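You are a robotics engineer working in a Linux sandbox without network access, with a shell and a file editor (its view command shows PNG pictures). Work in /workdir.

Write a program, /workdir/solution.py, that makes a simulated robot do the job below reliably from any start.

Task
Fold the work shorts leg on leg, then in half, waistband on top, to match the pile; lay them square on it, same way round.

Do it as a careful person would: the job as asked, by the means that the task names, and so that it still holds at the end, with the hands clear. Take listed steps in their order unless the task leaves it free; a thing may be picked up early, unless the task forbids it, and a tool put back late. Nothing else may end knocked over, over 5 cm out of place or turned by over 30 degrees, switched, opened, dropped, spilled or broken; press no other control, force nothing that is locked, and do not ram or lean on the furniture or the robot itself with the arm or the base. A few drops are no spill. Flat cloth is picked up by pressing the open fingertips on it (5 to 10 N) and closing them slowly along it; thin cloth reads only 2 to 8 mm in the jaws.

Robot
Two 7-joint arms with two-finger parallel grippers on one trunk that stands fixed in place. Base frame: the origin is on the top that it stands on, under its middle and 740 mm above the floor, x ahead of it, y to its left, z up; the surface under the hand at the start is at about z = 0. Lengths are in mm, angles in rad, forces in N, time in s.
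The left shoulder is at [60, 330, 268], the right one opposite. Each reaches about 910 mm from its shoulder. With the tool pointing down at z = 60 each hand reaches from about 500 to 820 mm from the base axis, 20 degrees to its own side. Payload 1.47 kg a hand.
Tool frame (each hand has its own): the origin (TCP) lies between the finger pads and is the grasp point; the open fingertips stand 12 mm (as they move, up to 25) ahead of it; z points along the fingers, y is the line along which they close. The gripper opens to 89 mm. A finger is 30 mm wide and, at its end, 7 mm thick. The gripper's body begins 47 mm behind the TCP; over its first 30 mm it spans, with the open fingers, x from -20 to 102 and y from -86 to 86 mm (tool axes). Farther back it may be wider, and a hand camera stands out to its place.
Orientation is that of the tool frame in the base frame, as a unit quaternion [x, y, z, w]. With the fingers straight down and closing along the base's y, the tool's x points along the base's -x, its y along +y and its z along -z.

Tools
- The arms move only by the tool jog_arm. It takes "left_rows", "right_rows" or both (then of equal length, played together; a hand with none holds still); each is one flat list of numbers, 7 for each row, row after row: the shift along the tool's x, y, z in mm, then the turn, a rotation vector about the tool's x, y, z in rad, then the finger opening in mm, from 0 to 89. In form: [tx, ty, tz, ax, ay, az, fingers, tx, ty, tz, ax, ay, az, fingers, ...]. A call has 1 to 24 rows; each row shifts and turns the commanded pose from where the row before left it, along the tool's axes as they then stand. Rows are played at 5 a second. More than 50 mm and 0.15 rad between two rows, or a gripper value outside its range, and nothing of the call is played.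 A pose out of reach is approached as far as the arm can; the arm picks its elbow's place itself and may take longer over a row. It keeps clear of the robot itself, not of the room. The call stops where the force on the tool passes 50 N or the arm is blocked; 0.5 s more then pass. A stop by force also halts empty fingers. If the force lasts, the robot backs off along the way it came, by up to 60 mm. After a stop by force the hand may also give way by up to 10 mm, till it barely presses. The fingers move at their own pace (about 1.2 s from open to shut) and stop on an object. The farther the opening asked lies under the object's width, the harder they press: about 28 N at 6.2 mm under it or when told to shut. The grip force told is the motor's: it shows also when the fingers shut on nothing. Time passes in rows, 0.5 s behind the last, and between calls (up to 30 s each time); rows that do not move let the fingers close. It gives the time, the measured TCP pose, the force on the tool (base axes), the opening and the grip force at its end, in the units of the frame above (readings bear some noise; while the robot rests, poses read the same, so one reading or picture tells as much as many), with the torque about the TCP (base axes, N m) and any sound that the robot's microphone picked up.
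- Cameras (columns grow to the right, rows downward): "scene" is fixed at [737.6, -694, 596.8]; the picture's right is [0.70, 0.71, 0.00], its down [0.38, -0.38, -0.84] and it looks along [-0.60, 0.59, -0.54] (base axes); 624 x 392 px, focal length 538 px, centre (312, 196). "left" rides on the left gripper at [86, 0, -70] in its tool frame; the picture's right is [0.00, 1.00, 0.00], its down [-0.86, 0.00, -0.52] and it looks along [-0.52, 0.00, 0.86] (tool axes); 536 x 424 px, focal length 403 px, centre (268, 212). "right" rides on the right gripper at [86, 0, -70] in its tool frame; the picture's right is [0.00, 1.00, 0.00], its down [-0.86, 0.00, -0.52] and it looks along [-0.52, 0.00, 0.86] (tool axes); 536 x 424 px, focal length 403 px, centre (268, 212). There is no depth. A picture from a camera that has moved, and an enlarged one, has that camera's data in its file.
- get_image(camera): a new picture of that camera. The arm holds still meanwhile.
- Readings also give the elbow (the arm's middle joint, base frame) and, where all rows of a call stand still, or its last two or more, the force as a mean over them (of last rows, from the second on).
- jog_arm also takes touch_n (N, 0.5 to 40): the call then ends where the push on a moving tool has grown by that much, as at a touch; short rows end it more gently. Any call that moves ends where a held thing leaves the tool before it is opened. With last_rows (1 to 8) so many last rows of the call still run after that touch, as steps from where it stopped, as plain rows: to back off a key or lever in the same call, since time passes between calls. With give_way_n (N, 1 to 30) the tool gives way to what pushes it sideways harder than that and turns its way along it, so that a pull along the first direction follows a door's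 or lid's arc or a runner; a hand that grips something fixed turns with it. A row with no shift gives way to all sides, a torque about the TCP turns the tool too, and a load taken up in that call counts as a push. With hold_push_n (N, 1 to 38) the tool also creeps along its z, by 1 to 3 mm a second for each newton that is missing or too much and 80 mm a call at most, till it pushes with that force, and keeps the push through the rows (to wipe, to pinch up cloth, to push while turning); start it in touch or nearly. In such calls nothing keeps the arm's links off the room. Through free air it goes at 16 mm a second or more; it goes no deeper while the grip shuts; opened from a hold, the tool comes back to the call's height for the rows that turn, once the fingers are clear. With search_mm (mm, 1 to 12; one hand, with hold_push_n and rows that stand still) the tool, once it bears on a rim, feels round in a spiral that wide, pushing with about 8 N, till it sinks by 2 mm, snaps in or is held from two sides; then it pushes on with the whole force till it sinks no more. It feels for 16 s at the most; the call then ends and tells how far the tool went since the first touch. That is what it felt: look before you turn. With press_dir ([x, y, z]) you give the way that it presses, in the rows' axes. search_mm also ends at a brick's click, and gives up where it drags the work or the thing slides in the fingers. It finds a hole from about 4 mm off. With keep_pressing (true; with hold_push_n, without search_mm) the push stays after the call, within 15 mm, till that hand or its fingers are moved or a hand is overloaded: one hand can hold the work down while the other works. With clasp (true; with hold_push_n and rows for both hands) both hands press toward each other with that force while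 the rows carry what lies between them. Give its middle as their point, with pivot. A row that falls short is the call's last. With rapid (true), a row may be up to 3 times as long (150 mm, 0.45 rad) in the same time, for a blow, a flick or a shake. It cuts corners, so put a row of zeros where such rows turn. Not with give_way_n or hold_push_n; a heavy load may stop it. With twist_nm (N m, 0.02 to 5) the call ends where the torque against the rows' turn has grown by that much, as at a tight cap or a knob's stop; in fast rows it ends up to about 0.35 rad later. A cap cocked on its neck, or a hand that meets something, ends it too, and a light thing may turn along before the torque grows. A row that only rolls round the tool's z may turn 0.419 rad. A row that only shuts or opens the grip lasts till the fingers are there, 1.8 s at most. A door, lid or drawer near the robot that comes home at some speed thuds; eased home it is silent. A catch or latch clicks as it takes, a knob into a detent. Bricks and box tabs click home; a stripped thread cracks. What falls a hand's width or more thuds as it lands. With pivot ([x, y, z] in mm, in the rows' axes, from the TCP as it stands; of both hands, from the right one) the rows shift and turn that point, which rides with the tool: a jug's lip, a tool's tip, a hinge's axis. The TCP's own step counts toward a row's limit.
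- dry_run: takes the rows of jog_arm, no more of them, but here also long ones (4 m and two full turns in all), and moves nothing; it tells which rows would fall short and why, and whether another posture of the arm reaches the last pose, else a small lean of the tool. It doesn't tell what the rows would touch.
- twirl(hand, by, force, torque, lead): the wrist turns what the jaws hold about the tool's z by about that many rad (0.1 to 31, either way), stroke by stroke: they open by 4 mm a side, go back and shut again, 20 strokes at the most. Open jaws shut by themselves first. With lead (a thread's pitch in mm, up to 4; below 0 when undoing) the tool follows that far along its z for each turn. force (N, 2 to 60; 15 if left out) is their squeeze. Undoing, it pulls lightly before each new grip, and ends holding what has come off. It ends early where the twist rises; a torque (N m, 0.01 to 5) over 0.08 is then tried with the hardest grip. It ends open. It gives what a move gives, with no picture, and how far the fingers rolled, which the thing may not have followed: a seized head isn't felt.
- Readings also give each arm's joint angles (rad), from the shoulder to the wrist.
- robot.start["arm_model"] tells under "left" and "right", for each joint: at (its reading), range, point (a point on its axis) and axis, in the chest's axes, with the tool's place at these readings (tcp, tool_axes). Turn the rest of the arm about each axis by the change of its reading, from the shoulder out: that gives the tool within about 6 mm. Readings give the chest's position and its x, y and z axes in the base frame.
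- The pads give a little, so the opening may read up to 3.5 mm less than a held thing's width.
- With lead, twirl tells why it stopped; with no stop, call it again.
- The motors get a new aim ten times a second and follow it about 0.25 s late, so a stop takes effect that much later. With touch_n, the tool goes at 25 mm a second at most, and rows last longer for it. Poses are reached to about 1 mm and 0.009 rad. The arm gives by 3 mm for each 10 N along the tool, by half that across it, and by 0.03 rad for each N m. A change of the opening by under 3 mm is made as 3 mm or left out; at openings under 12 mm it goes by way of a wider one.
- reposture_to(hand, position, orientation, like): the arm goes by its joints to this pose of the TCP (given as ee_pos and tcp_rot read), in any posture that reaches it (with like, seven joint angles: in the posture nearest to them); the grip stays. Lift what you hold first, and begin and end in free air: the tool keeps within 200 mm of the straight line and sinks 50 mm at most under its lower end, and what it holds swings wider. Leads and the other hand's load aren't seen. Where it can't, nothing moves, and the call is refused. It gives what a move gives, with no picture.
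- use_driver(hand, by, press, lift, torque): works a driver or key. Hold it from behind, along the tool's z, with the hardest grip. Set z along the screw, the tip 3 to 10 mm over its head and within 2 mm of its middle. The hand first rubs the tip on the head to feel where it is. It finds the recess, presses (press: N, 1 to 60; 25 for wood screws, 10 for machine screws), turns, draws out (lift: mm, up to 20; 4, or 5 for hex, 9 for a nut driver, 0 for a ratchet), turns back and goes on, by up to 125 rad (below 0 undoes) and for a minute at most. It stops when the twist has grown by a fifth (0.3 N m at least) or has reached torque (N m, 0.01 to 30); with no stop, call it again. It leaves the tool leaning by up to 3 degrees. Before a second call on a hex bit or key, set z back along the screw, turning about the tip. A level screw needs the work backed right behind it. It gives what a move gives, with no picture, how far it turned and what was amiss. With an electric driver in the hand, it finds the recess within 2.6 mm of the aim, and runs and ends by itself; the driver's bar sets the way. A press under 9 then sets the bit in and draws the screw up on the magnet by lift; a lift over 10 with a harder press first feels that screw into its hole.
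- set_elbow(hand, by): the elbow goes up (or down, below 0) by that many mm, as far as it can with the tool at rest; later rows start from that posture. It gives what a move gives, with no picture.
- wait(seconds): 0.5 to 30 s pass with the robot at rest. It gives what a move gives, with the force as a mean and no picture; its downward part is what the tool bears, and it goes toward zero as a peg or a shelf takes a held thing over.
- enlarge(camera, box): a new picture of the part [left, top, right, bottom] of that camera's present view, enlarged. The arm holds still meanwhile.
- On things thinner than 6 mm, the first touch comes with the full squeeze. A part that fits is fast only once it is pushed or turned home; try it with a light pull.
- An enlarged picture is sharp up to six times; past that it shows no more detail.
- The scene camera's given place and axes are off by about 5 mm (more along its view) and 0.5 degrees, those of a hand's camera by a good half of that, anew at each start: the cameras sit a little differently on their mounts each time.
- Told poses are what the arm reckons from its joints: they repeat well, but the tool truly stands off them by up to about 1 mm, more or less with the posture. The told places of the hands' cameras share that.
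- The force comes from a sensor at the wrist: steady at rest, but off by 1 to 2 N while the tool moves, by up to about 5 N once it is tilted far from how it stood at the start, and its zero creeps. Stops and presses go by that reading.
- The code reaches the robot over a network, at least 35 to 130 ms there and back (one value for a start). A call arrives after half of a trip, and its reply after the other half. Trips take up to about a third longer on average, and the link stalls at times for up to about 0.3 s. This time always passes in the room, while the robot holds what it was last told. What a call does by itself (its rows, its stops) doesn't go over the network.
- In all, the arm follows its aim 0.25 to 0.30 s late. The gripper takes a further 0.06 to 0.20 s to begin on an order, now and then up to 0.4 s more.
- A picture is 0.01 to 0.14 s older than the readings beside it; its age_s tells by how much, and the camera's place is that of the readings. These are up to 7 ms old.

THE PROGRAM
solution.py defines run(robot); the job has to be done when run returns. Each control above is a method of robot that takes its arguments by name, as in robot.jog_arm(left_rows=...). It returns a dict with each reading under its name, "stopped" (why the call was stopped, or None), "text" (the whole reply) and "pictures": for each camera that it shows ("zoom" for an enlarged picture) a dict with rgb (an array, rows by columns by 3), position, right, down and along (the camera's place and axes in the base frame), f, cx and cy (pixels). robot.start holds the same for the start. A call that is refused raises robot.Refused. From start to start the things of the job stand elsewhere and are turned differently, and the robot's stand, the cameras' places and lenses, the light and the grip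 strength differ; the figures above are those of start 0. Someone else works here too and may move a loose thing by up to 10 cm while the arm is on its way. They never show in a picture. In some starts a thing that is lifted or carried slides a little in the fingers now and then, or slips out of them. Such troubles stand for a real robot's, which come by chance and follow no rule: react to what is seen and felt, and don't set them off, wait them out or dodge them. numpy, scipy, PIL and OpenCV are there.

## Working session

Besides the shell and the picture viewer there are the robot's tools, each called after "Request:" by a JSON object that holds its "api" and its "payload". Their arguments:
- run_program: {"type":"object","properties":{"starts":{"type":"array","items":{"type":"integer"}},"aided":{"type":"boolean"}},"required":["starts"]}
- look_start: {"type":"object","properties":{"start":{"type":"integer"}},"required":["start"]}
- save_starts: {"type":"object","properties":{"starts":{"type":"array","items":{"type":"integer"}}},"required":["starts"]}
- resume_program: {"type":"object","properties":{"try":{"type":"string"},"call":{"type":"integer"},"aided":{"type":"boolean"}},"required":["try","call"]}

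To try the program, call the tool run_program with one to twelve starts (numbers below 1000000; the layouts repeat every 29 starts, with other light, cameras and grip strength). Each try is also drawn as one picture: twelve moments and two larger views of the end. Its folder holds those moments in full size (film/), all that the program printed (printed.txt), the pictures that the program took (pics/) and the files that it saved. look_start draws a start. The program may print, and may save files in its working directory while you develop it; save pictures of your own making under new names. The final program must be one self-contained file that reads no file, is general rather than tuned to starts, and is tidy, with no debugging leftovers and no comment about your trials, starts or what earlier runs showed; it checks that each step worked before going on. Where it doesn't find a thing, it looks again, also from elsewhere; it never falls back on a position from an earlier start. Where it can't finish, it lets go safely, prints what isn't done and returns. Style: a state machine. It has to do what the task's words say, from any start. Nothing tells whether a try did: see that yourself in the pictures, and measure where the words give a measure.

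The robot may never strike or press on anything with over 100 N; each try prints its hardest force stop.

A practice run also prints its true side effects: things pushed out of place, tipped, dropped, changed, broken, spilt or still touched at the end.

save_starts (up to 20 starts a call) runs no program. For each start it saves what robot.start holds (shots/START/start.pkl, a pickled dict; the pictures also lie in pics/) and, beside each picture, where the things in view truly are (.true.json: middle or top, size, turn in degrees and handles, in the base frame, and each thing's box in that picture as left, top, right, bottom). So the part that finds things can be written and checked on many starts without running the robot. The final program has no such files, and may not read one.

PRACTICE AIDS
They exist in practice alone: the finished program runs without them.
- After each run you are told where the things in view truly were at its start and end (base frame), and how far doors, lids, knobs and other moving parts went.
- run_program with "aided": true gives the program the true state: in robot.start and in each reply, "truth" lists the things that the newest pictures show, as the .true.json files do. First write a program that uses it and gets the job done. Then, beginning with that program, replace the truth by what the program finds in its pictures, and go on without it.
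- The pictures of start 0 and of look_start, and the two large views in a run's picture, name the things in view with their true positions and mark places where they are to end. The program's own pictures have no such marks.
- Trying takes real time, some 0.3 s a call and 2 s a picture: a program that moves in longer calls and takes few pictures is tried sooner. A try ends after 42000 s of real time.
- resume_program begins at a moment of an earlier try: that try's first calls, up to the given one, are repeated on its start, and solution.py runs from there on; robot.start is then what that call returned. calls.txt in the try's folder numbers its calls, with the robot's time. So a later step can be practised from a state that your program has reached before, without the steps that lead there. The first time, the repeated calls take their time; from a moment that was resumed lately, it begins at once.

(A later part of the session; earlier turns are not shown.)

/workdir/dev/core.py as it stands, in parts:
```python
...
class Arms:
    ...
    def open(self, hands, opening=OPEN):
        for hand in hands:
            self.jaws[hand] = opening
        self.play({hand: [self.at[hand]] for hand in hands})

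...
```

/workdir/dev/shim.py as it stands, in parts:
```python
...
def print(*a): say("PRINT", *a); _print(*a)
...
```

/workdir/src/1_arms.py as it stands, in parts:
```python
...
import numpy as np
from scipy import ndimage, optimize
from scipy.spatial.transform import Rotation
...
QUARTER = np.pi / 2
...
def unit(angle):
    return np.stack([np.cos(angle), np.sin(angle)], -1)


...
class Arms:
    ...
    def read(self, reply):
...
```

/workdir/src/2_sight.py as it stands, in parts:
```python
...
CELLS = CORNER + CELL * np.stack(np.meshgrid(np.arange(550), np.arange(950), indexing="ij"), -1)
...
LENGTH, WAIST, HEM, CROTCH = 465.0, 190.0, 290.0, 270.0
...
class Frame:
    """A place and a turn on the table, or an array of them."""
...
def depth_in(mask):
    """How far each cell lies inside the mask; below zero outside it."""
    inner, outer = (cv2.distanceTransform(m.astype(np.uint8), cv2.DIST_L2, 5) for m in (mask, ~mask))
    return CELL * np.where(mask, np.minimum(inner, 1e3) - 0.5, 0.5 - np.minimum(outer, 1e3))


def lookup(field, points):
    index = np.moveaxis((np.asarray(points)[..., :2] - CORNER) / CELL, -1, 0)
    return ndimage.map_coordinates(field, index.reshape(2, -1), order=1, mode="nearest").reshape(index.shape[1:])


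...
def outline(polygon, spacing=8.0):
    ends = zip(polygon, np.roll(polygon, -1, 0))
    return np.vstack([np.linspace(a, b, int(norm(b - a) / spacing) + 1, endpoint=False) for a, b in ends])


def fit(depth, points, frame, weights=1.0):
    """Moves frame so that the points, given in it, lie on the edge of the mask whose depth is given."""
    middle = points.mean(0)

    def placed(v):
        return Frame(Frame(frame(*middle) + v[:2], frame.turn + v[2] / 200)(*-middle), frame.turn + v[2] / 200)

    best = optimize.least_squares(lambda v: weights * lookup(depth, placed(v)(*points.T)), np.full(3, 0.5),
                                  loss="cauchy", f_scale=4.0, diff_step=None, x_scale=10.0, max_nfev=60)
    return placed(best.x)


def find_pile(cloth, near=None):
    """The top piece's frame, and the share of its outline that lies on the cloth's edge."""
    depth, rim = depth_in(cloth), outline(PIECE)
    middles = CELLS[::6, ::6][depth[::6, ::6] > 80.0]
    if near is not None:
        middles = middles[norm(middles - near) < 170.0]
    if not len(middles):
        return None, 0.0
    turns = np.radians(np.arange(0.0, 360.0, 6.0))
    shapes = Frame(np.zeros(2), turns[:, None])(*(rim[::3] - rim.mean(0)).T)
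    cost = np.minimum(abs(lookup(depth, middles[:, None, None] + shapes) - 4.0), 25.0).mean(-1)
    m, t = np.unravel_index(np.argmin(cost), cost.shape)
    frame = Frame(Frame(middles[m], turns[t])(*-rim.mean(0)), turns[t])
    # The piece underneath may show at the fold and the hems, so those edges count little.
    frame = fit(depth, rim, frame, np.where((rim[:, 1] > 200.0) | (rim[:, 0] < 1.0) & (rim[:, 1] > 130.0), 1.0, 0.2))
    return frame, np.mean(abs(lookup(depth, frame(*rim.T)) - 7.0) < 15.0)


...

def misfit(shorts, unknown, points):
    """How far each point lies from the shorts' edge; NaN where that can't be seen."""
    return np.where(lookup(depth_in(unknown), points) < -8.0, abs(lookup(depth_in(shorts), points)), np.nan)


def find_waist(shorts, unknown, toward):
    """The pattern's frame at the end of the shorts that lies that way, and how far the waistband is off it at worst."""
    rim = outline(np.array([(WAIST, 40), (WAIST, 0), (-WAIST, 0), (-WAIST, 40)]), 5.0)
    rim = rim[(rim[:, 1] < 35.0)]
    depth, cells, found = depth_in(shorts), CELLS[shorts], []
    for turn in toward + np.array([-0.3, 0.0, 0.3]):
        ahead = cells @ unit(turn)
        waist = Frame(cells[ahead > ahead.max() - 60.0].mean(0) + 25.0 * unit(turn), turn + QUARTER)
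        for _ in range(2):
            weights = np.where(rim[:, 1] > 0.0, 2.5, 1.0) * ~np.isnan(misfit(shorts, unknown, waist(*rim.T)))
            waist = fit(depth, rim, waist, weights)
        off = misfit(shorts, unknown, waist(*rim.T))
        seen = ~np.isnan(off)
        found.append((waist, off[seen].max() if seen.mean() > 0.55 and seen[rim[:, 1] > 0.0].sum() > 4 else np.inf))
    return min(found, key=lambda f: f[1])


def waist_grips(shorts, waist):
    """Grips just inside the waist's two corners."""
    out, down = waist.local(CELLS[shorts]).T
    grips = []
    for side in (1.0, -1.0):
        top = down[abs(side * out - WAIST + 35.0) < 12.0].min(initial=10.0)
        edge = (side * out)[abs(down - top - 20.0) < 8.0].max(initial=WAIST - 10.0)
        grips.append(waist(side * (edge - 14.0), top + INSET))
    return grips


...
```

```bash
cd /workdir && cat src/4_job.py
```

```text
# ---------------------------------------------------------------- handling cloth

TOP = 880.0                      # the height of the hand that the shorts hang from
HIGH_VIEW, CLOSE_VIEW = 740.0, 560.0
CORNER_PINCH, DEEP_PINCH = 56.0, 74.0
WAIST_OFF = 15.0                 # a waistband farther than this from the pattern is tucked in or turned over


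class Hands(Arms):
    """Looking, pinching, carrying and laying down."""

    def __init__(self, robot):
        super().__init__(robot)
        self.site = None
        self.tints = {hand: 0.43 for hand in HANDS}

    def picture(self, hand):
        picture = dict(self.robot.get_image(camera=hand)["pictures"][hand])
        picture.update({key: np.array(picture[key], float) for key in ("position", "right", "down", "along")})
        picture["tint"] = self.tints[hand] = cloth_tint(picture) or self.tints[hand]
        return picture

    def rise(self):
        low = [hand for hand in HANDS if self.at[hand][2] < 170.0]
        if low:
            self.go({hand: [carrying(hand, raised(self.at[hand], 200.0), self.at[hand][3])] for hand in low})

    def look(self, points, height=HIGH_VIEW):
        """A picture from above that shows these points."""
        points = np.atleast_2d(points)
        shifts = np.stack(np.meshgrid(*[np.arange(-120.0, 121.0, 40.0)] * 2), -1).reshape(-1, 2)
        views = [(hand, looking(hand, points.mean(0) + shift, height), shift) for hand in HANDS for shift in shifts
                 if abs(bearing(hand, points.mean(0) + shift)) < 1.5]
        hand, p, _ = max(views, key=lambda v: min(view_margin(v[1], points), 0.07) - 1e-4 * norm(v[2])
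                         - 2.0 * behind_robot(v[1], points)
                         - 0.3 * (norm(v[1][4:]) - CAMERA_TILT) - 2e-5 * radius(v[0], v[1]))
        self.rise()
        self.jaws = {side: OPEN for side in HANDS}
        self.travel({hand: p, other(hand): parked(other(hand))})
        return self.picture(hand)

    def sweep(self, strokes):
        """Presses the fingertips on the cloth and closes them along it, from one opening to another."""
        self.go({hand: [pose(raised(self.at[hand], 5.0), self.at[hand][3], self.at[hand][4:])] for hand in strokes},
                step=5.0, touch_n=3.0)
        jaws = {hand: [wide] * 4 + [*np.linspace(wide, max(narrow, 14.0), 8)[1:], narrow, narrow]
                for hand, (wide, narrow) in strokes.items()}
        self.play({hand: [self.at[hand]] * len(jaws[hand]) for hand in strokes}, jaws=jaws, hold_push_n=7.0)
        self.jaws.update({hand: narrow for hand, (_, narrow) in strokes.items()})

    def pinch(self, grips, heads, opening, gaps=(), heap=0.0):
        """Pinches up the cloth; a hand for which gaps in it are listed draws those shut first."""
        def above(z, places):
            return {hand: [carrying(hand, raised(p, z + self.site.floor(p)), heads[hand])] for hand, p in places.items()}

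        gaps = dict(gaps)
        first = {hand: gaps[hand][0][0] if hand in gaps else p for hand, p in grips.items()}
        self.rise()
        self.jaws.update({hand: OPEN if hand in gaps else opening for hand in grips})
        self.travel({hand: above(150.0 + heap, first)[hand][0] if hand in grips else parked(hand) for hand in HANDS})
        self.must(above(52.0 + heap, first))
        for hand, places in gaps.items():
            for place, gap in places:
                if self.jaws[hand] < OPEN:
                    self.set_jaws([hand], OPEN)
                    self.must(above(50.0, {hand: place}))
                self.sweep({hand: (OPEN, OPEN - gap)})
                self.go(above(42.0, {hand: place}))
                self.must(above(50.0, {hand: place}))
            self.set_jaws([hand], opening)
        self.sweep({hand: (self.jaws[hand], 0.0) for hand in grips})
        self.confirm_hold(grips)

    def pair(self, middle, turn, span, z, wish=(0.0, 0.0)):
        """Both hands' poses round middle; they turn along with the cloth between them."""
        return {hand: carrying(hand, raised(middle + SIDE[hand] * unit(turn) * span / 2, z),
                               self.at[hand][3] + turn - course(self.at), wish) for hand in HANDS}

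    def follow(self, pairs, step=40.0):
        self.must({hand: [p[hand] for p in pairs] for hand in HANDS}, step)

    def middle(self):
        return (self.at["left"][:2] + self.at["right"][:2]) / 2

    def lift(self, z, drift):
        """Raises both hands to z, moving them by drift on the way."""
        self.follow([self.pair(self.middle() + share ** 2 * drift, course(self.at), norm(self.span()),
                               self.at["left"][2] + share * (z - self.at["left"][2]))
                     for share in (0.25, 0.5, 0.75, 1.0)], 30.0)

    def carry(self, middle, turn, span, z):
        start = np.array([*self.middle(), course(self.at), norm(self.span()), self.at["left"][2]])
        stations = np.linspace(start, [*middle, turn, span, z], 7)[1:]
        for s in stations[:-1]:
            s[:2] = self.site.passing_place(s[:2], unit(s[2]) * s[3] / 2)
        self.follow([self.pair(s[:2], *s[2:]) for s in stations])

    def tighten(self, widest, pull):
        """Draws the hands apart till the cloth pulls with that force, or they are that far apart."""
        def part(by):
            shift = self.span() / norm(self.span()) * by / 2
            return {hand: [moved(self.at[hand], SIDE[hand] * shift)] for hand in HANDS}

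        self.wait(0.5)
        slack = min(self.tension(), 3.0)
        self.go(part(lack(norm(self.span()), widest)), step=5.0, touch_n=3.0)
        for _ in range(4):
            missing = pull - self.tension() + slack
            by = min(np.clip(1.5 * missing, -12.0, 12.0), widest - norm(self.span()))
            if abs(by) < 3.0:
                break
            self.go(part(by), step=5.0)

    def lay(self, lane, ends, hang, run, floor=0.0, lean=0.0):
        """Lowers the cloth, which hangs that deep, while drawing it run mm along the lane; lets go at its origin."""
        at = {hand: lane(0.0, ends[hand]) for hand in HANDS}
        middle, turn, span = (at["left"] + at["right"]) / 2, course(at), norm(self.span())
        low = max(floor, *(self.site.floor(p) for p in at.values())) + 34.0
        back, z = -unit(lane.turn), floor + hang

        def station(behind, height):
            wish = back * lean * np.clip(1.0 - behind / 200.0, 0.0, 1.0)
            return self.pair(middle + back * behind, turn, span, height, wish)

        self.carry(middle + back * (run + 15.0), turn, span, z + 65.0)
        self.wait(0.6)
        slope = np.linspace((run - 90.0, z - 50.0), (40.0, max(z - run + 65.0, low + 35.0)), 5)
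        self.follow([station(run, z)] + [station(*s) for s in slope] + [station(30.0, low + 25.0)], 25.0)
        self.follow([station(12.0, low + 3.0), station(0.0, low)], 10.0)
        self.let_go()

    def let_go(self):
        hands = sorted(self.holding)
        self.set_jaws(hands, 44.0)
        self.go({hand: [moved(self.at[hand], (0.0, 0.0, 15.0) - 25.0 * axes_of(self.at[hand])[:, 2])] for hand in hands}, 15.0)
        self.rise()

    def take(self, grips, lane, ends, run, opening, gaps=()):
        """Pinches the cloth with both hands, turned so that they can go on along that lane."""
        stations = [grips] + [{hand: lane(along, ends[hand]) for hand in HANDS} for along in (-run, 0.0)]
        self.pinch(grips, {hand: self.site.head_for(hand, stations) for hand in HANDS}, opening, gaps)

    def find_low_corner(self, holder, swing):
        """Lets the shorts hang from the holder, and looks at their end from the side with the other hand."""
        taker, spot = other(holder), self.site.hanging_spot()
        head = bearing(holder, spot)
        self.jaws[taker] = OPEN
        if self.at[holder][2] < 400.0:
            self.must({holder: [carrying(holder, raised(self.at[holder], 420.0), self.at[holder][3])]})
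        self.travel({holder: carrying(holder, raised(spot - 30.0 * unit(head), TOP), head),
                     taker: facing(taker, raised(spot, 250.0), 420.0, swing)})
        self.wait(1.5)
        pictures = [self.picture(taker)]
        end = hanging_end(pictures[0])
        aim = pictures[0]["position"] + 420.0 * end[0] if end else raised(spot, 420.0)
        for side in (1.0, -1.0, 0.0, 1.0, -1.0, 0.0, 1.0):
            point = raised(aim + side * 35.0 * pictures[0]["right"], np.clip(aim[2], 170.0, 420.0) + side * 20.0)
            self.must({taker: [facing(taker, point, 400.0, swing)]})
            pictures = pictures[-2:] + [self.picture(taker)]
            corners = [lowest_corner(main, [p for p in pictures if p is not main]) for main in pictures[:0:-1]]
            corners = [c for c in corners if c is not None and norm(c[:2] - spot) < 230.0]
            if len(corners) == 2 and (norm(corners[0] - corners[1]) < 30.0):
                return np.mean(corners, 0)
        if not corners:
            raise Setback("no low corner is seen")
        return corners[0]

    def grab(self, hand, point):
        """Takes a hanging corner from the side."""
        at = facing(hand, point, 0.0)
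        forward = raised(at[4:] / norm(at[4:]), 0.0)
        at[:3] = point + 10.0 * forward
        self.jaws[hand] = 80.0
        self.must({hand: [moved(at, (0.0, 0.0, -25.0) - 110.0 * forward)]})
        self.must({hand: [at]}, 25.0)
        self.set_jaws([hand], 0.0)
        self.confirm_hold([hand])

    def level_out(self, span):
        """Brings the upper hand down and the lower one up, side by side over the table."""
        spot = self.site.hanging_spot()
        goals = {hand: carrying(hand, raised(spot + (20.0, SIDE[hand] * span / 2), 540.0), SIDE[hand] * QUARTER)
                 for hand in HANDS}
        halfway = {hand: (self.at[hand] + goals[hand]) / 2 for hand in HANDS}
        for hand, p in halfway.items():
            halfway[hand] = carrying(hand, p[:3] + (0.0, SIDE[hand] * 0.15 * span, 0.0), p[3], p[4:])
        self.follow([halfway, goals])


# ---------------------------------------------------------------- the job

class Job:
    """The state machine: each state is a method that returns the next one."""

    VISITS = 14

    def __init__(self, robot):
        self.robot, self.hands = robot, Hands(robot)
        self.site = self.lane = self.shorts = self.hidden = self.unknown = self.waist = None
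        self.grabs = self.spreads = 0
        self.setbacks = Counter()

    def run(self):
        state, visits = self.survey, Counter()
        while state:
            visits[state] += 1
            if visits[state] > self.VISITS:
                return self.give_up(state.__name__)
            try:
                state = state()
            except (Setback, self.robot.Refused) as trouble:
                print("%s: %s" % (state.__name__, trouble))
                self.setbacks[state.__name__] += 1
                state = self.recover

    def cloth_in(self, blue):
        """Notes which cells show the shorts, and which ones can't tell."""
        covered = (blue > WOOD_BLUE) & (blue < CLOTH_BLUE) & (self.site.table > 10.0)
        self.hidden = np.isnan(blue) | ndimage.binary_opening(covered, iterations=6)
        self.unknown = self.hidden | (self.site.off_pile < 6.0)
        cloth = (blue > CLOTH_BLUE) & ~self.unknown & (self.site.table > -40.0) & (norm(CELLS) > 70.0)
        labels, _ = ndimage.label(ndimage.binary_opening(cloth, iterations=2))
        cores = np.unique(labels[depth_in(cloth) > 24.0])
        self.shorts = np.isin(labels, cores[cores > 0])

    def view(self, points, height=HIGH_VIEW):
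        """Looks at the shorts round these points, from further places till their edges there are seen."""
        wanted = np.any([norm(CELLS - point) < 70.0 for point in points], 0)
        blue, self.hidden = np.full(CELLS.shape[:2], np.nan), np.ones(CELLS.shape[:2], bool)
        for _ in range(3):
            seen = plan_view([self.hands.look(points, height)], 6.0)
            blue = np.where(self.hidden & ~np.isnan(seen), seen, blue)
            self.cloth_in(blue)
            hidden = largest(ndimage.binary_dilation(self.shorts, iterations=2) & self.hidden & wanted)
            if hidden.sum() < 20:
                break
            points = CELLS[hidden][::10]
        if not self.shorts.any():
            raise Setback("the shorts are not where they were laid")

    def survey(self):
        """Finds the table, the pile and the shorts."""
        hands = self.hands
        hands.rise()
        hands.jaws = {hand: OPEN for hand in HANDS}
        hands.travel({hand: looking(hand, np.array([390.0, SIDE[hand] * 390.0]), HIGH_VIEW) for hand in HANDS})
        pictures = [hands.picture(hand) for hand in HANDS] + [hands.look(np.array([(90.0, 0.0), (560.0, 0.0)]))]
        blue = plan_view(pictures, 25.0)
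        wood = np.fmin.reduce([plan_view([p], 0.0) for p in pictures]) < WOOD_BLUE
        table = hull(largest(ndimage.binary_opening(wood | (blue > CLOTH_BLUE), iterations=4)))
        pile, share = find_pile((blue > CLOTH_BLUE) & table)
        if share > 0.6:
            self.site = hands.site = Site(table, pile)
        elif self.site is None:
            raise Setback("the pile is not found")
        self.cloth_in(blue)
        return self.pick

    def pick(self):
        """Pinches a part of the shorts that juts out."""
        depth = depth_in(self.shorts)
        spots = CELLS[abs(depth - 22.0) < 2.0]
        if not len(spots):
            raise Setback("the shorts are not found")
        middle = CELLS[self.shorts].mean(0)
        costs = {hand: 4.0 * self.site.pinch_cost(hand, spots) - norm(spots - middle)
                 + 0.5 * lack(520.0, radius(hand, spots)) for hand in HANDS}
        hand = min(HANDS, key=lambda h: costs[h].min())
        spot = spots[np.argmin(costs[hand])]
        out = bearing(hand, spot)
        head = out + wrap(angle_of(spot - middle) + QUARTER - out, np.pi)
        self.hands.pinch({hand: spot}, {hand: head}, CORNER_PINCH, heap=45.0)
        self.grabs = self.spreads = 0
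        return self.hang

    def hang(self):
        """Takes the lowest corner of the hanging shorts; in the end each hand has one."""
        hands = self.hands
        holder, = hands.holding
        corner = hands.find_low_corner(holder, (0.0, -0.3, 0.2)[self.setbacks["hang"] % 3])
        length = norm(hands.at[holder][:3] - corner)
        hands.grab(other(holder), corner)
        self.grabs += 1
        hands.level_out(np.clip(0.7 * length, 230.0, 460.0))
        if self.grabs > 1 and length > 560.0 or self.grabs > 3 and length > 450.0:
            hands.tighten(min(0.85 * length, 540.0), 3.0)
            return self.lay_by_hems
        hands.set_jaws([holder], 70.0)
        return self.hang

    def lay_by_hems(self):
        """Draws the shorts down by their outer hem corners, so that the waist comes to lie flat."""
        span = norm(self.hands.span())
        self.lane = self.site.hem_lane(span)
        self.hands.lay(self.lane, {hand: SIDE[hand] * span / 2 for hand in HANDS}, LENGTH + 15.0, HEM_RUN)
        self.spreads += 1
        self.view(self.lane([-290, -290, -290, -170, -170, 0], [-200, 0, 200, -250, 250, 0]))
        self.waist, off = find_waist(self.shorts, self.unknown, self.lane.turn + np.pi)
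        if off < WAIST_OFF:
            return self.lay_by_waist
        return self.take_hems if off < 3 * WAIST_OFF else self.pick

    def lay_by_waist(self):
        """Lifts the shorts by the waist's corners and draws them down, so that the legs come to lie flat."""
        hands, site = self.hands, self.site
        grips = self.share_out(*waist_grips(self.shorts, self.waist))
        self.lane = site.waist_lane()
        hands.take(grips, self.lane, {hand: -SIDE[hand] * WAIST for hand in HANDS}, WAIST_RUN, CORNER_PINCH)
        hands.lift(480.0, 0.7 * (CELLS[self.shorts].mean(0) - hands.middle()))
        hands.tighten(2 * WAIST + 40.0, 9.0)
        span = norm(hands.span())
        hands.lay(self.lane, {hand: -SIDE[hand] * span / 2 for hand in HANDS}, LENGTH - INSET, WAIST_RUN)
        self.view(self.lane([25, 25, 25, -250, -460, -460], [-190, 0, 190, 0, -90, 90]))
        self.waist, off = find_waist(self.shorts, self.unknown, self.lane.turn)
        return self.fold_legs if off < WAIST_OFF and seam_grips(self.shorts, self.waist) else self.take_hems

    def share_out(self, a, b):
        """Which hand takes which of the two grips."""
        left, right = min((a, b), (b, a), key=lambda pair: self.site.pair_cost(*pair))
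        if self.site.pair_cost(left, right) > 130.0:
            raise Setback("the corners are out of reach")
        return {"left": left, "right": right}

    def take_hems(self):
        """Takes the outer hem corners again, if the shorts didn't come to lie as they should."""
        hands, waist = self.hands, self.waist
        if self.spreads > 2:
            return self.pick
        reach = np.clip(waist.local(CELLS[self.shorts])[:, 1].max(), 200.0, LENGTH)
        self.view(waist([-HEM, HEM, -HEM, HEM], [reach, reach, reach - 120.0, reach - 120.0]))
        shorts = self.shorts & (self.site.table > 0.0)
        a, b = (corner_grip(shorts, unit(waist.turn + QUARTER + side * 0.9)) for side in (1, -1))
        if norm(a - b) < 420.0:
            return self.pick
        hands.take(self.share_out(a, b), self.site.hem_lane(540.0), {hand: SIDE[hand] * 270.0 for hand in HANDS},
                   HEM_RUN, CORNER_PINCH)
        hands.lift(400.0, 0.5 * (CELLS[self.shorts].mean(0) - hands.middle()))
        hands.carry(self.site.hanging_spot() + (30.0, 0.0), QUARTER, min(norm(a - b) - 15.0, 480.0), 530.0)
        hands.tighten(540.0, 4.0)
        return self.lay_by_hems

    def fold_legs(self):
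        """Lifts the shorts by their centre seam, so that leg hangs on leg, and draws them down."""
        waist, gaps = seam_grips(self.shorts, self.waist)
        hems, plans = gaps[-1][0], []
        for hand in HANDS:
            grips = {hand: waist, other(hand): hems}
            lane, cost = self.site.legs_lane(hand)
            plans.append((cost + 2.0 * self.site.pair_cost(grips["left"], grips["right"]), hand, grips, lane))
        _, hand, grips, self.lane = min(plans, key=lambda plan: plan[0])
        span = norm(waist - hems)
        ends = {hand: SEAM_INSET - LENGTH / 2, other(hand): SEAM_INSET - LENGTH / 2 + span}
        self.hands.take(grips, self.lane, ends, HEM + 15.0, DEEP_PINCH, {other(hand): gaps})
        self.hands.lift(HEM + 70.0, np.zeros(2))
        self.hands.tighten(span + 15.0, 3.0)
        self.hands.lay(self.lane, ends, HEM, HEM + 15.0, lean=0.4)
        return self.halve

    def halve(self):
        """Lifts the folded legs by their middle, so that they hang in half, and draws them down on the pile."""
        site, hands = self.site, self.hands
        self.refind_pile()
        self.view(self.lane(15.0 - PATTERN[:, 0], PATTERN[:, 1] - LENGTH / 2))
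        rim = outline(PATTERN * (1, -1))
        legs = fit(depth_in(self.shorts), rim, Frame(self.lane(15.0, -LENGTH / 2), self.lane.turn + np.pi))
        self.legs = legs
        grips = {hand: legs(FOLD_GRIPS[hand], -FOLD) for hand in HANDS}
        lane = Frame(site.pile(0.0, 15.0), site.pile.turn - QUARTER)
        hands.take(grips, lane, FOLD_GRIPS, FOLD, DEEP_PINCH)
        hands.lift(FOLD + 70.0, np.zeros(2))
        hands.tighten(norm(grips["left"] - grips["right"]) + 6.0, 2.0)
        hands.lay(lane, FOLD_GRIPS, FOLD - 10.0, FOLD + 5.0, floor=32.0, lean=0.4)
        return self.check

    def refind_pile(self):
        near = self.site.pile(*PIECE.mean(0))
        pile, share = find_pile(plan_view([self.hands.look(self.site.pile(*PIECE.T), CLOSE_VIEW)], 28.0) > CLOTH_BLUE, near)
        if share > 0.6:
            self.site.set_pile(pile)

    def check(self):
        self.hands.look(self.site.pile(*PIECE.T), CLOSE_VIEW)
        return None

    def recover(self):
        """Goes on from what the hands still hold."""
        hands = self.hands
        hands.wait(0.5)
        if len(hands.holding) == 2:
            hands.level_out(np.clip(0.9 * norm(hands.span()), 230.0, 460.0))
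            hands.set_jaws(["left"], 70.0)
        free = [hand for hand in HANDS if hand not in hands.holding]
        hands.set_jaws(free, OPEN)
        hands.rise()
        hands.travel({hand: parked(hand) for hand in free})
        return self.hang if hands.holding else self.survey

    def give_up(self, step):
        print("Not done: the shorts are not folded on the pile; the step '%s' kept failing." % step)


def run(robot):
    Job(robot).run()
```

```bash
cd /workdir && for f in dev/mk.sh dev/xall.py dev/shim.py dev/lib.py dev/show.py dev/tw.py dev/tplan.py dev/x2.py; do echo "=== $f"; cat $f; done
```

```text
=== dev/mk.sh
#!/bin/bash
# mk.sh final | mk.sh dev/xN.py (defines DEV(job))
cd /workdir
if [ "$1" = final ]; then cat src/[1-9]*.py > solution.py
else
 { cat src/[1-9]*.py; echo 'STATES = [n for n in "survey pick hang lay_by_hems lay_by_waist take_tips fold_legs halve stack check recover".split() if hasattr(Job, n)]'; cat dev/shim.py "$1"; } > solution.py
fi
python3 -c "import solution" && wc -l solution.py
=== dev/xall.py
class Late(Exception): pass
def guard(j):
    if j.robot.last["clock"] - j.robot.start["clock"] > LIMIT: raise Late()
LIMIT = 170
for n in ("survey", "pick", "hang", "take_tips"): hook(Job, n, guard)
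def DEV(job):
    try: job.run()
    except Late: say("LATE")
hook(Hands, "let_go", lambda h: scene(h, "down"))
def held(h, *a):
    if h.robot.tag in ("fold_legs", "halve", "lay_by_waist"):
        old = h.robot.tag; h.robot.tag = "held"
        for c in ("scene",) + (HANDS if old != "lay_by_waist" else ()): h.robot.get_image(camera=c)
        h.robot.tag = old
hook(Hands, "tighten", None, held)
=== dev/shim.py


# ================= development shim
import pickle, time, traceback
T0 = time.time()
LOG = []
def say(*a):
    with open("say.txt", "a") as f: f.write(" ".join(map(str, a)) + "\n")
def I(v): return np.round(np.asarray(v, float)).astype(int).tolist()
def S(v): return ",".join(map(str, I(v)))
class Spy:
    def __init__(s, r): s.r = r; s.start = r.start; s.Refused = r.Refused; s.tag = ""; s.truth = r.start.get("truth"); s.n = 0; s.last = r.start; s.fmax = 0
    def __getattr__(s, name):
        f = getattr(s.r, name)
        def call(**kw):
            s.n += 1
            r = f(**kw)
            if "left_ee_pos" in r:
                for h in HANDS:
                    a, b = s.last[h + "_width"], r[h + "_width"]
                    if a < 20 and b < a - 1.3: say(f"   ~{h[0]} #{s.n} w{a}>{b} z{r[h+'_ee_pos'][2]:.0f}")
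                s.last = r
            if r.get("truth"): s.truth = r["truth"]
            if name == "reposture_to": say(" ! reposture", kw["hand"], s.n, np.round(r[kw["hand"] + "_joint angles"], 1).tolist())
            if name == "jog_arm":
                for h in HANDS:
                    q = r[h + "_joint angles"]; wound = abs(q[0] + SIDE[h] * bearing(h, r[h + "_ee_pos"])) > 1.4
                    if wound and not s.__dict__.get("w" + h): say(" ! wound", h, s.n, S(r[h + "_ee_pos"]), np.round(q, 1).tolist())
                    s.__dict__["w" + h] = wound
            if name in ("get_image", "enlarge"):
                p = list(r["pictures"].values())[0]
                t = [x for x in r.get("truth") or [] if x["name"].startswith("blue")]
                LOG.append(dict(tag=s.tag, pic=p, truth=t[0] if t else None, all=r.get("truth"), call=s.n))
                pickle.dump(LOG, open("log.pkl", "wb"))
            elif name == "jog_arm":
                if r["stopped"] and "touch_n" not in kw: say(" ! stop", s.tag, s.n, r["stopped"][:110])
                if "out of reach" in r["text"]: say(" ! short", s.tag, s.n, [l for l in r["text"].split("\n") if "out of reach" in l][0].replace("hand out of reach, approached as far as the arm can", "")[:120], *[S(r[h + "_ee_pos"]) for h in HANDS])
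            return r
        return call
    def show(s, tag):
        L = s.last
        say(f"{tag} #{s.n} t{L['clock']:.0f}", *[f"{h[0]}{S(L[h+'_ee_pos'])} w{L[h+'_width']} F{norm(np.array(L[h+'_wrist_force'])):.0f}" for h in HANDS if L[h+'_width'] < 30])
    def keys(s):
        T = [t for t in s.truth or [] if t["name"].startswith("blue")]
        if not T or "own_corners" not in T[0]: return {}
        return dict(zip(["Oa", "Ob", "Wb", "Wa", "N"], np.array(T[0]["own_corners"] + [T[0]["neck"]])))
    def near(s, p):
        k = s.keys(); p = np.asarray(p)
        return " ".join(f"{n}:{d}" for d, n in sorted((int(norm(v[:len(p)] - p)), n) for n, v in k.items())[:2])
def hook(cls, name, before=None, after=None):
    f = getattr(cls, name)
    def g(self, *a, **k):
        if before: before(self, *a, **k)
        r = f(self, *a, **k)
        if after: after(self, r, *a, **k)
        return r
    g.__name__ = name
    setattr(cls, name, g)
def state_hook(name):
    def b(j): j.robot.tag = name; j.robot.show(name.upper())
    hook(Job, name, b)
for n in STATES: state_hook(n)
_print = print
def print(*a): say("PRINT", *a); _print(*a)
def note(**k): LOG[-1].setdefault("notes", {}).update(k); pickle.dump(LOG, open("log.pkl", "wb"))
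def scene(h, tag):
    old = h.robot.tag; h.robot.tag = tag; h.robot.get_image(camera="scene"); h.robot.tag = old
hook(Hands, "pinch", lambda h, g, *a, **k: say("  pinch", *[f"{n[0]}{S(p)} {h.robot.near(p)}" for n, p in g.items()]), lambda h, *a, **k: h.robot.show("  shut"))
hook(Hands, "find_low_corner", None, lambda h, r, holder, *a: say("  corner", None if r is None else f"{S(r)} {h.robot.near(r)} L{norm(h.at[holder][:3]-r):.0f}", "held", h.robot.near(h.at[holder][:3])))
hook(Hands, "grab", None, lambda h, *a: h.robot.show("  grab"))
hook(Hands, "tighten", None, lambda h, *a: say(f"  taut {norm(h.span()):.0f} T{h.tension():.1f}"))
hook(Hands, "lay", lambda h, lane, *a, **k: say(f"  lay {S(lane.origin)} {np.degrees(lane.turn):.0f}"))
hook(Hands, "let_go", lambda h: h.robot.show("  laid"))
def seen(j, *a):
    T = [t for t in j.robot.truth or [] if t["name"].startswith("blue")]
    say("  seen", T and T[0].get("lies_open"), *[n + S(v) for n, v in j.robot.keys().items()])
    note(shorts=np.packbits(j.shorts), unknown=np.packbits(j.unknown), lane=(j.lane.origin, j.lane.turn), pile=(j.site.pile.origin, j.site.pile.turn))
hook(Job, "view", None, seen)
hook(Job, "survey", None, lambda j, r: note(table=np.packbits(j.site.table > 0), pile=(j.site.pile.origin, j.site.pile.turn)))
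def run(robot):
    job = Job(Spy(robot))
    try: DEV(job)
    except Exception: say(traceback.format_exc()[-900:])
    job.robot.show("END"); say(f"real {time.time()-T0:.0f}")
=== dev/lib.py
import sys,pickle,time,glob,json
exec(''.join(open(f).read() for f in sorted(glob.glob('/workdir/src/[1-9]*.py'))))
def load(d):
    L=pickle.load(open(f'/workdir/runs/{d}/log.pkl','rb'))
    for it in L:
        for k in ("position","right","down","along"): it['pic'][k]=np.array(it['pic'][k],float)
    tint={}
    for it in L:
        p=it['pic']; key=(p['rgb'].shape,round(p['f'],2)); tint[key]=cloth_tint(p) or tint.get(key,.45); p['tint']=tint[key]
    return L
def keys(it):
    t=it['truth']
    return dict(zip(["Oa","Ob","Wb","Wa","N"],np.array(t["own_corners"]+[t["neck"]]))) if t else {}
def near(it,p): return " ".join(f"{n}:{d}" for d,n in sorted((int(norm(v[:len(p)]-p)),n) for n,v in keys(it).items())[:2])
def bits(b): return np.unpackbits(b)[:CELLS.shape[0]*CELLS.shape[1]].reshape(CELLS.shape[:2])>0
def mont(ims,cols,path='/workdir/dev/a.png'):
    H=max(i.shape[0] for i in ims);W=max(i.shape[1] for i in ims)
    ims=[cv2.copyMakeBorder(i,0,H-i.shape[0],0,W-i.shape[1],0) for i in ims]
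    while len(ims)%cols: ims.append(np.zeros_like(ims[0]))
    cv2.imwrite(path,np.vstack([np.hstack(ims[k:k+cols]) for k in range(0,len(ims),cols)]))
def bgr(p): return p['rgb'][:,:,2::-1].copy()
def dot(im,p,x,col=(0,0,255),r=3): cv2.circle(im,tuple(int(round(v)) for v in project(p,x)),r,col,-1)
def line(im,p,X,col=(0,255,0)): cv2.polylines(im,[np.round(project(p,X)*8).astype(np.int32)],True,col,1,cv2.LINE_AA,3)
def text(im,t,y=14): cv2.putText(im,t,(3,y),0,0.45,(0,255,255),1)
def rect(p,F,xr,yr,z=8.,res=1.,gain=1.6,marks={}):
    g=np.stack(np.meshgrid(np.arange(*xr,res),np.arange(yr[1],yr[0],-res)),-1)
    px=project(p,raised(F(g[...,0],g[...,1]),z)).astype(np.float32)
    im=np.clip(cv2.remap(bgr(p),px[...,0],px[...,1],cv2.INTER_CUBIC)*gain,0,255).astype(np.uint8)
    to=lambda X:np.stack([(F.local(X)[...,0]-xr[0])/res,(yr[1]-F.local(X)[...,1])/res],-1)
    for n,v in marks.items():
        u=tuple(int(a) for a in to(np.asarray(v,float))); cv2.circle(im,u,3,(0,0,255),-1); cv2.putText(im,n,u,0,.5,(0,255,0),1)
    for k in range(0,2000,int(50/res)): cv2.line(im,(k,0),(k,8),(0,0,255)); cv2.line(im,(0,k),(8,k),(0,0,255))
    return im,to
def poly(im,to,X,col=(0,255,0)): cv2.polylines(im,[np.round(to(X)*8).astype(np.int32)],True,col,1,cv2.LINE_AA,3)
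=== dev/show.py
import sys,pickle,glob; sys.path.insert(0,'/workdir/dev')
from base import *
# show.py cols scale tags(comma or all) dirs...
cols,sc,tags=int(sys.argv[1]),float(sys.argv[2]),sys.argv[3].split(',')
ims=[]
for d in sys.argv[4:]:
    for it in pickle.load(open(d+'/log.pkl','rb')):
        if tags!=['all'] and it['tag'] not in tags: continue
        p=it['pic']; im=p['rgb'][:,:,::-1].copy(); t=it['truth']
        flip=p['down'][2]>0.3
        if flip: im=im[::-1,::-1].copy()
        if t:
            for n,x in zip(['Oa','Ob','Wb','Wa','N'],t['own_corners']+[t['neck']]):
                u=project(p,x)
                if flip: u=np.array(im.shape[1::-1])-u
                if np.abs(u).max()<5000:
                    u=tuple(int(v) for v in u); cv2.circle(im,u,3,(0,0,255),-1); cv2.putText(im,n,u,0,.6,(0,255,0),1)
        im=cv2.resize(im,None,fx=sc,fy=sc,interpolation=cv2.INTER_AREA)
        cv2.putText(im,d.split('start')[-1]+' '+it['tag'],(3,14),0,0.45,(0,255,255),1); ims.append(im)
H=max(i.shape[0] for i in ims);W=max(i.shape[1] for i in ims)
ims=[cv2.copyMakeBorder(i,0,H-i.shape[0],0,W-i.shape[1],0) for i in ims]
while len(ims)%cols: ims.append(np.zeros_like(ims[0]))
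cv2.imwrite('/workdir/dev/a.png',np.vstack([np.hstack(ims[k:k+cols]) for k in range(0,len(ims),cols)]))
=== dev/tw.py
exec(open('/workdir/dev/lib.py').read())
ims=[]
for d in sys.argv[1:]:
  last=None
  for it in load(d):
    n=it.get('notes',{})
    if 'shorts' in n and it['tag'] in('read','lay_by_hems','lay_by_waist'):
      lane=Frame(*n['lane']); k=keys(it)
      if last is not None and norm(last-k['N'])<3: continue
      last=k['N']
      held=it['tag']=='lay_by_waist' or it['tag']=='read' and lane.local(k['N'])[0]>-150
      sh,un=bits(n['shorts']),bits(n['unknown']); t=time.time()
      w,off=find_waist(sh,un,lane.turn+(0 if held else np.pi))
      m={a:k[a] for a in('Wa','Wb','N')}; info=''
      if held:
        sl=find_slit(sh,w); g=seam_grips(sh,w)
        if len(sl): info=f"c{sl[0,2]:.0f} h{sl[-1,2]:.0f} "
        if g: m.update({f"{gap:.0f} "+' '*i:p for i,(p,gap) in enumerate(g[1])})
      im,to=rect(it['pic'],Frame(w.origin,w.turn+np.pi),(-300,300),(-490 if held else -250,40),res=2.,marks=m); poly(im,to,w([-WAIST,WAIST,WAIST,-WAIST],[0,0,40,40])); text(im,f"{d[:3]}/{d[9:]} {off:.0f} {info}",im.shape[0]-6); ims.append(im)
ims.sort(key=lambda i:i.shape[0])
k=sum(i.shape[0]<200 for i in ims); 
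def grid(a,c):
    a=a+[a[0]*0]*(-len(a)%c); return np.vstack([np.hstack(a[i:i+c]) for i in range(0,len(a),c)])
cv2.imwrite('dev/a.png',np.vstack([grid(a,6) for a in (ims[:k],ims[k:]) if a]))
=== dev/tplan.py
exec(open('/workdir/dev/lib.py').read())
def px(p): return tuple(int(v) for v in ((1000-p[1])/4,(1000-p[0])/4))
def site_of(d):
    n=[i['notes'] for i in load(d) if 'table' in i.get('notes',{})][0]
    return Site(bits(n['table']),Frame(*n['pile']))
C=[]
_ch=Site.choose
def ch(s,*a):
    r=_ch(s,*a); C.append(r[1]); return r
Site.choose=ch
if __name__=='__main__':
  ims=[]
  for d in sys.argv[1:]:
    S=site_of(d)
    im=np.full(CELLS.shape[:2]+(3,),60,np.uint8); im[S.table>0]=(120,170,200); im[S.off_pile<0]=(120,60,30)
    im=cv2.resize(im[::-1,::-1],None,fx=.5,fy=.5,interpolation=cv2.INTER_AREA)
    def poly(P,col): cv2.polylines(im,[np.array([px(p) for p in P])],True,col,1)
    for h in HANDS: cv2.circle(im,px(SHOULDER[h]),16,(255,255,255),-1)
    cv2.circle(im,px((0,0)),12,(0,0,0),-1); cv2.circle(im,px(S.hanging_spot()),4,(255,0,255),-1)
    o=[]
    L=S.hem_lane(540); poly([L(0,-270),L(0,270),L(-HEM_RUN,188),L(-HEM_RUN,-188)],(0,0,255)); o.append(C[-1])
    L=S.waist_lane(); c=C[-1]; poly(L(INSET-PATTERN[:,1],PATTERN[:,0]),(0,160,0)); poly(L(INSET-PATTERN[:,1],-PATTERN[:,0]),(0,160,0)); o.append(c)
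    for h,col in (('left',(0,255,255)),('right',(255,255,0))):
        L,c=S.legs_lane(h); poly(L(-PATTERN[:,0],PATTERN[:,1]-LENGTH/2),col); o.append(c)
    im=im[60:,30:].copy(); text(im,f"{d[9:]}: "+" ".join(str(int(c)) for c in o)); ims.append(im)
  mont(ims,3)
=== dev/x2.py
def DEV(job):
    h = job.hands; R = job.robot; R.tag = "p"
    h.jaws = {"left": 56.0, "right": 89.0}
    h.picture("right")
    h.go({"right": [pose(raised(h.at["right"], 5.0), h.at["right"][3])]}, step=5.0, touch_n=3.0)
    h.picture("right")
    for a, b in ((89, 62), (62, 40), (40, 14)):
        js = [a] * 2 + list(np.linspace(a, b, 5)[1:]) + ([0, 0] if b == 14 else [b])
        h.play({"right": [h.at["right"]] * len(js)}, jaws={"right": js}, hold_push_n=7.0)
        say(S(h.at["right"][:3]), h.reply["right_width"], h.reply["right_wrist_force"], h.reply["right_wrist_torque"])
        h.picture("right")
    h.jaws["right"] = 0.0
    h.go({"right": [moved(h.at["right"], (0, 0, 60))]}); h.picture("right"); R.show("up")
```

```bash
cd /workdir && sed -i 's/take_tips/take_hems/' dev/mk.sh dev/xall.py && python3 dev/tw.py 019_start27 019_start23 019_start11 019_start17 019_start8 020_start27 020_start23 020_start11 020_start17 020_start8 && python3 -c "
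import cv2; print(cv2.imread('/workdir/dev/a.png').shape)"; nproc; free -g | head -2
```

```text
(1375, 1800, 3)
2
               total        used        free      shared  buff/cache   available
Mem:               3           0           3           0           0           3
```

View /workdir/dev/a.png

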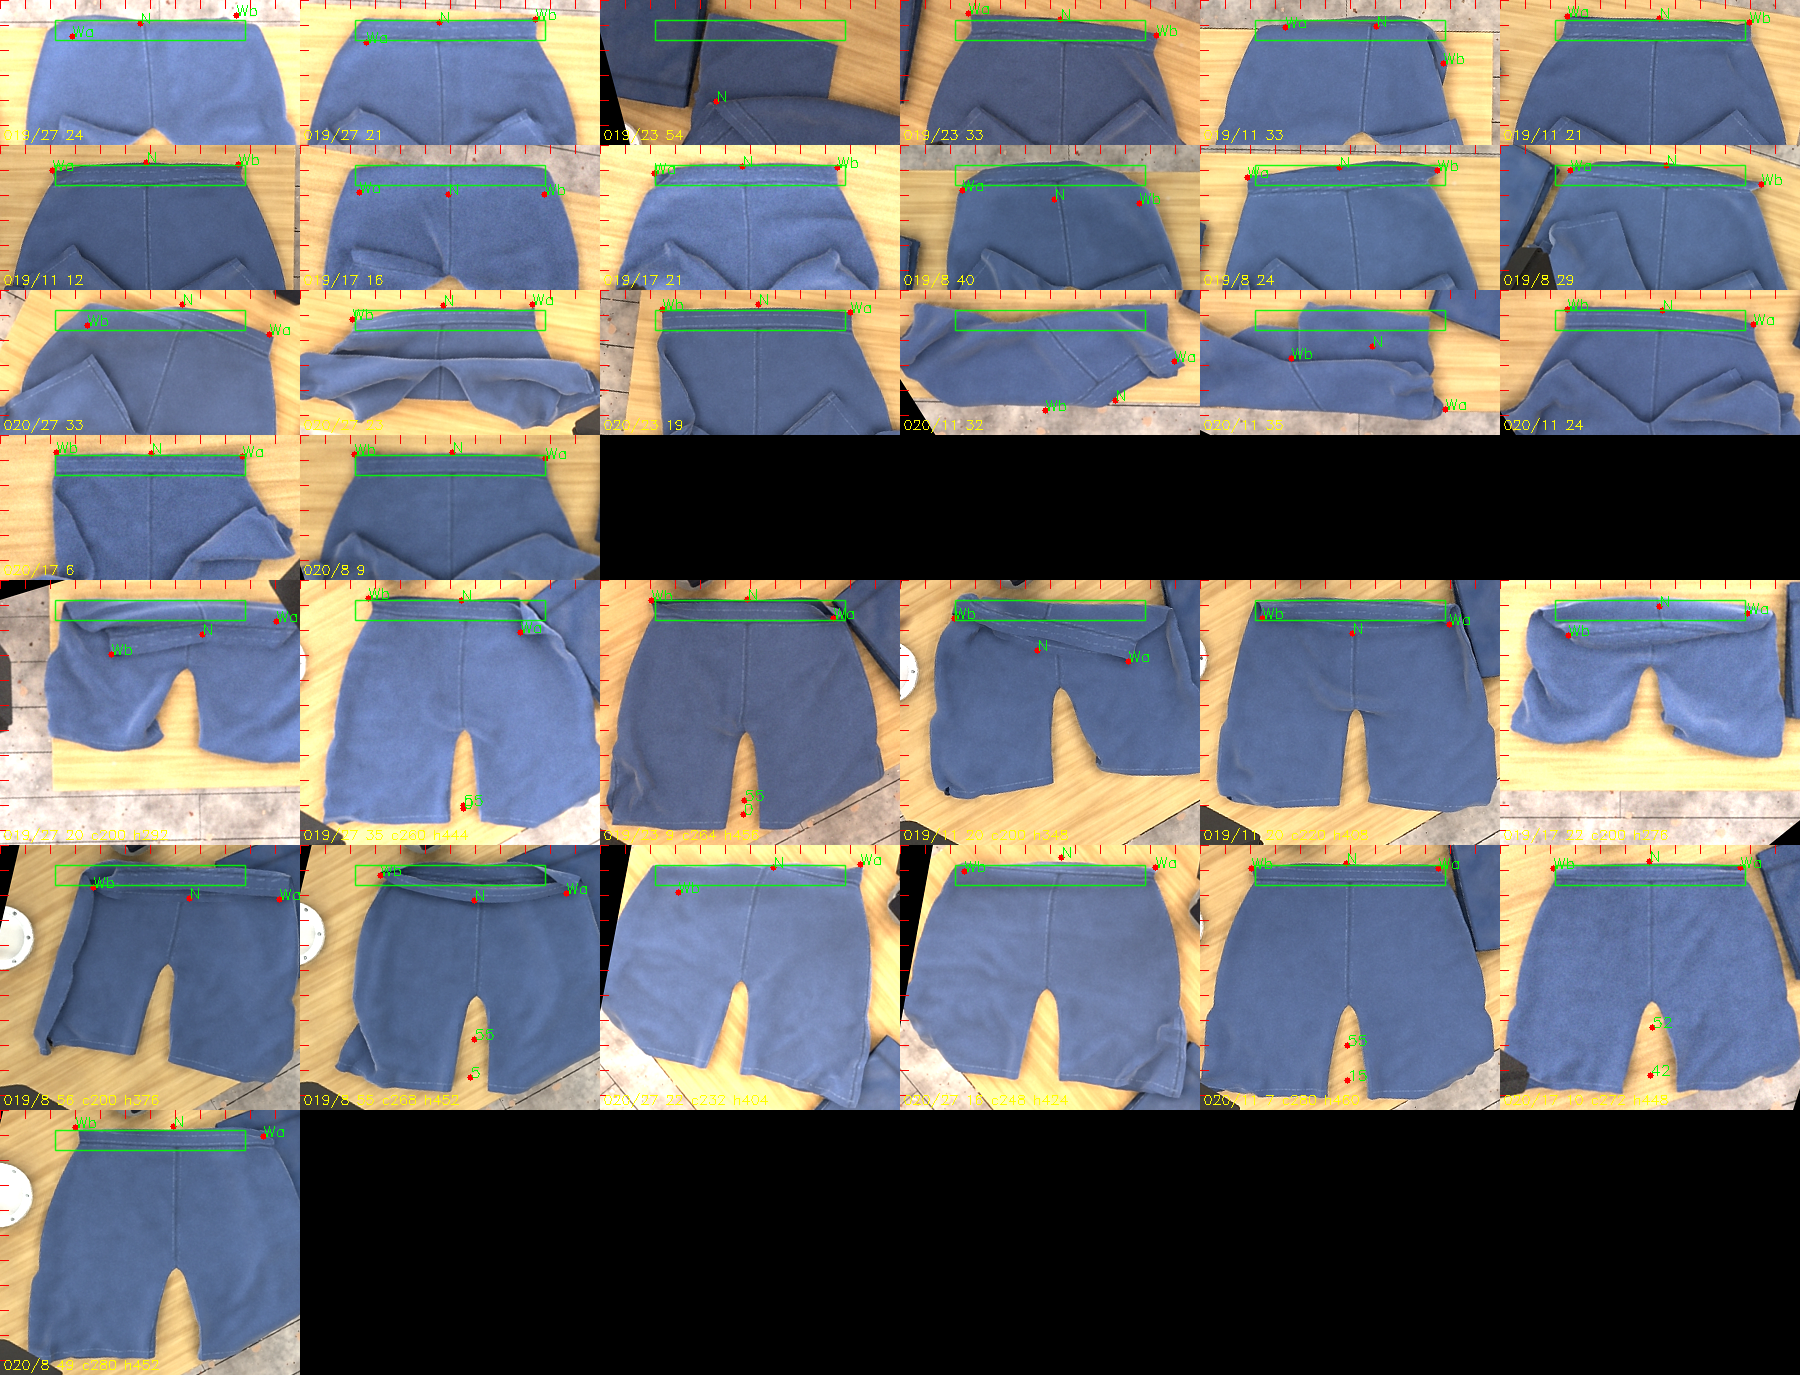

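```bash
cd /workdir && python3 - <<'E'
import re
s=open('src/2_sight.py').read()
a=s.index('def fit(depth'); b=s.index('def find_pile')
s=s[:a]+'''def edge_distance(mask, unknown=None):
    """How far each cell lies from the mask's edge; NaN where that can't be seen."""
    off = abs(depth_in(mask))
    return off if unknown is None else np.where(depth_in(unknown) < -6.0, off, np.nan)


def fit(off, points, frame, weights=1.0, reach=45.0):
    """Moves frame so that the points, given in it, lie on the edge whose distance is given."""
    middle = points.mean(0)
    steps = np.stack(np.meshgrid(*[np.linspace(-1.0, 1.0, 7)] * 3), -1).reshape(-1, 1, 3)
    best = np.append(frame(*middle), frame.turn)
    while reach > 1.0:
        tried = best + steps * reach * (1.0, 1.0, 1.0 / 200.0)
        far = np.nan_to_num(lookup(off, Frame(tried[..., :2], tried[..., 2])(*(points - middle).T)), nan=5.0)
        best = tried[np.argmin((weights * np.log1p((far / max(reach / 4, 4.0)) ** 2)).sum(-1)), 0]
        reach *= 0.5
    return Frame(Frame(best[:2], best[2])(*-middle), best[2])


'''+s[b:]
s=s.replace('''frame = fit(depth, rim, frame, np.where((rim[:, 1] > 200.0) | (rim[:, 0] < 1.0) & (rim[:, 1] > 130.0), 1.0, 0.2))''','''weights = np.where((rim[:, 1] > 200.0) | (rim[:, 0] < 1.0) & (rim[:, 1] > 130.0), 1.0, 0.2)
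    frame = fit(abs(depth), rim, frame, weights, 20.0)''')
a=s.index('def misfit('); b=s.index('def waist_grips')
s=s[:a]+'''def find_waist(shorts, unknown, toward):
    """The pattern's frame at the end of the shorts that lies that way, and how far the waistband is off it at worst."""
    rim = outline(np.array([(WAIST, 40), (WAIST, 0), (-WAIST, 0), (-WAIST, 40)]), 5.0)
    rim = rim[rim[:, 1] < 35.0]
    ends = rim[:, 1] > 0.0
    off, cells, found = edge_distance(shorts, unknown), CELLS[shorts], []
    for turn in toward + np.array([-0.3, 0.0, 0.3]):
        ahead = cells @ unit(turn)
        waist = Frame(cells[ahead > ahead.max() - 60.0].mean(0) + 25.0 * unit(turn), turn + QUARTER)
        waist = fit(off, rim, waist, np.where(ends, 2.5, 1.0), 60.0)
        far = lookup(off, waist(*rim.T))
        seen = ~np.isnan(far)
        found.append((waist, far[seen].max() if seen.mean() > 0.55 and seen[ends].sum() > 4 else np.inf))
    return min(found, key=lambda f: f[1])


'''+s[b:]
open('src/2_sight.py','w').write(s)
s=open('src/1_arms.py').read().replace('from scipy import ndimage, optimize','from scipy import ndimage'); open('src/1_arms.py','w').write(s)
E
time python3 dev/tw.py 019_start27 019_start23 019_start11 019_start17 019_start8 020_start27 020_start23 020_start11 020_start17 020_start8
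```

```text
real	0m2.758s
user	0m2.878s
sys	0m0.084s
```

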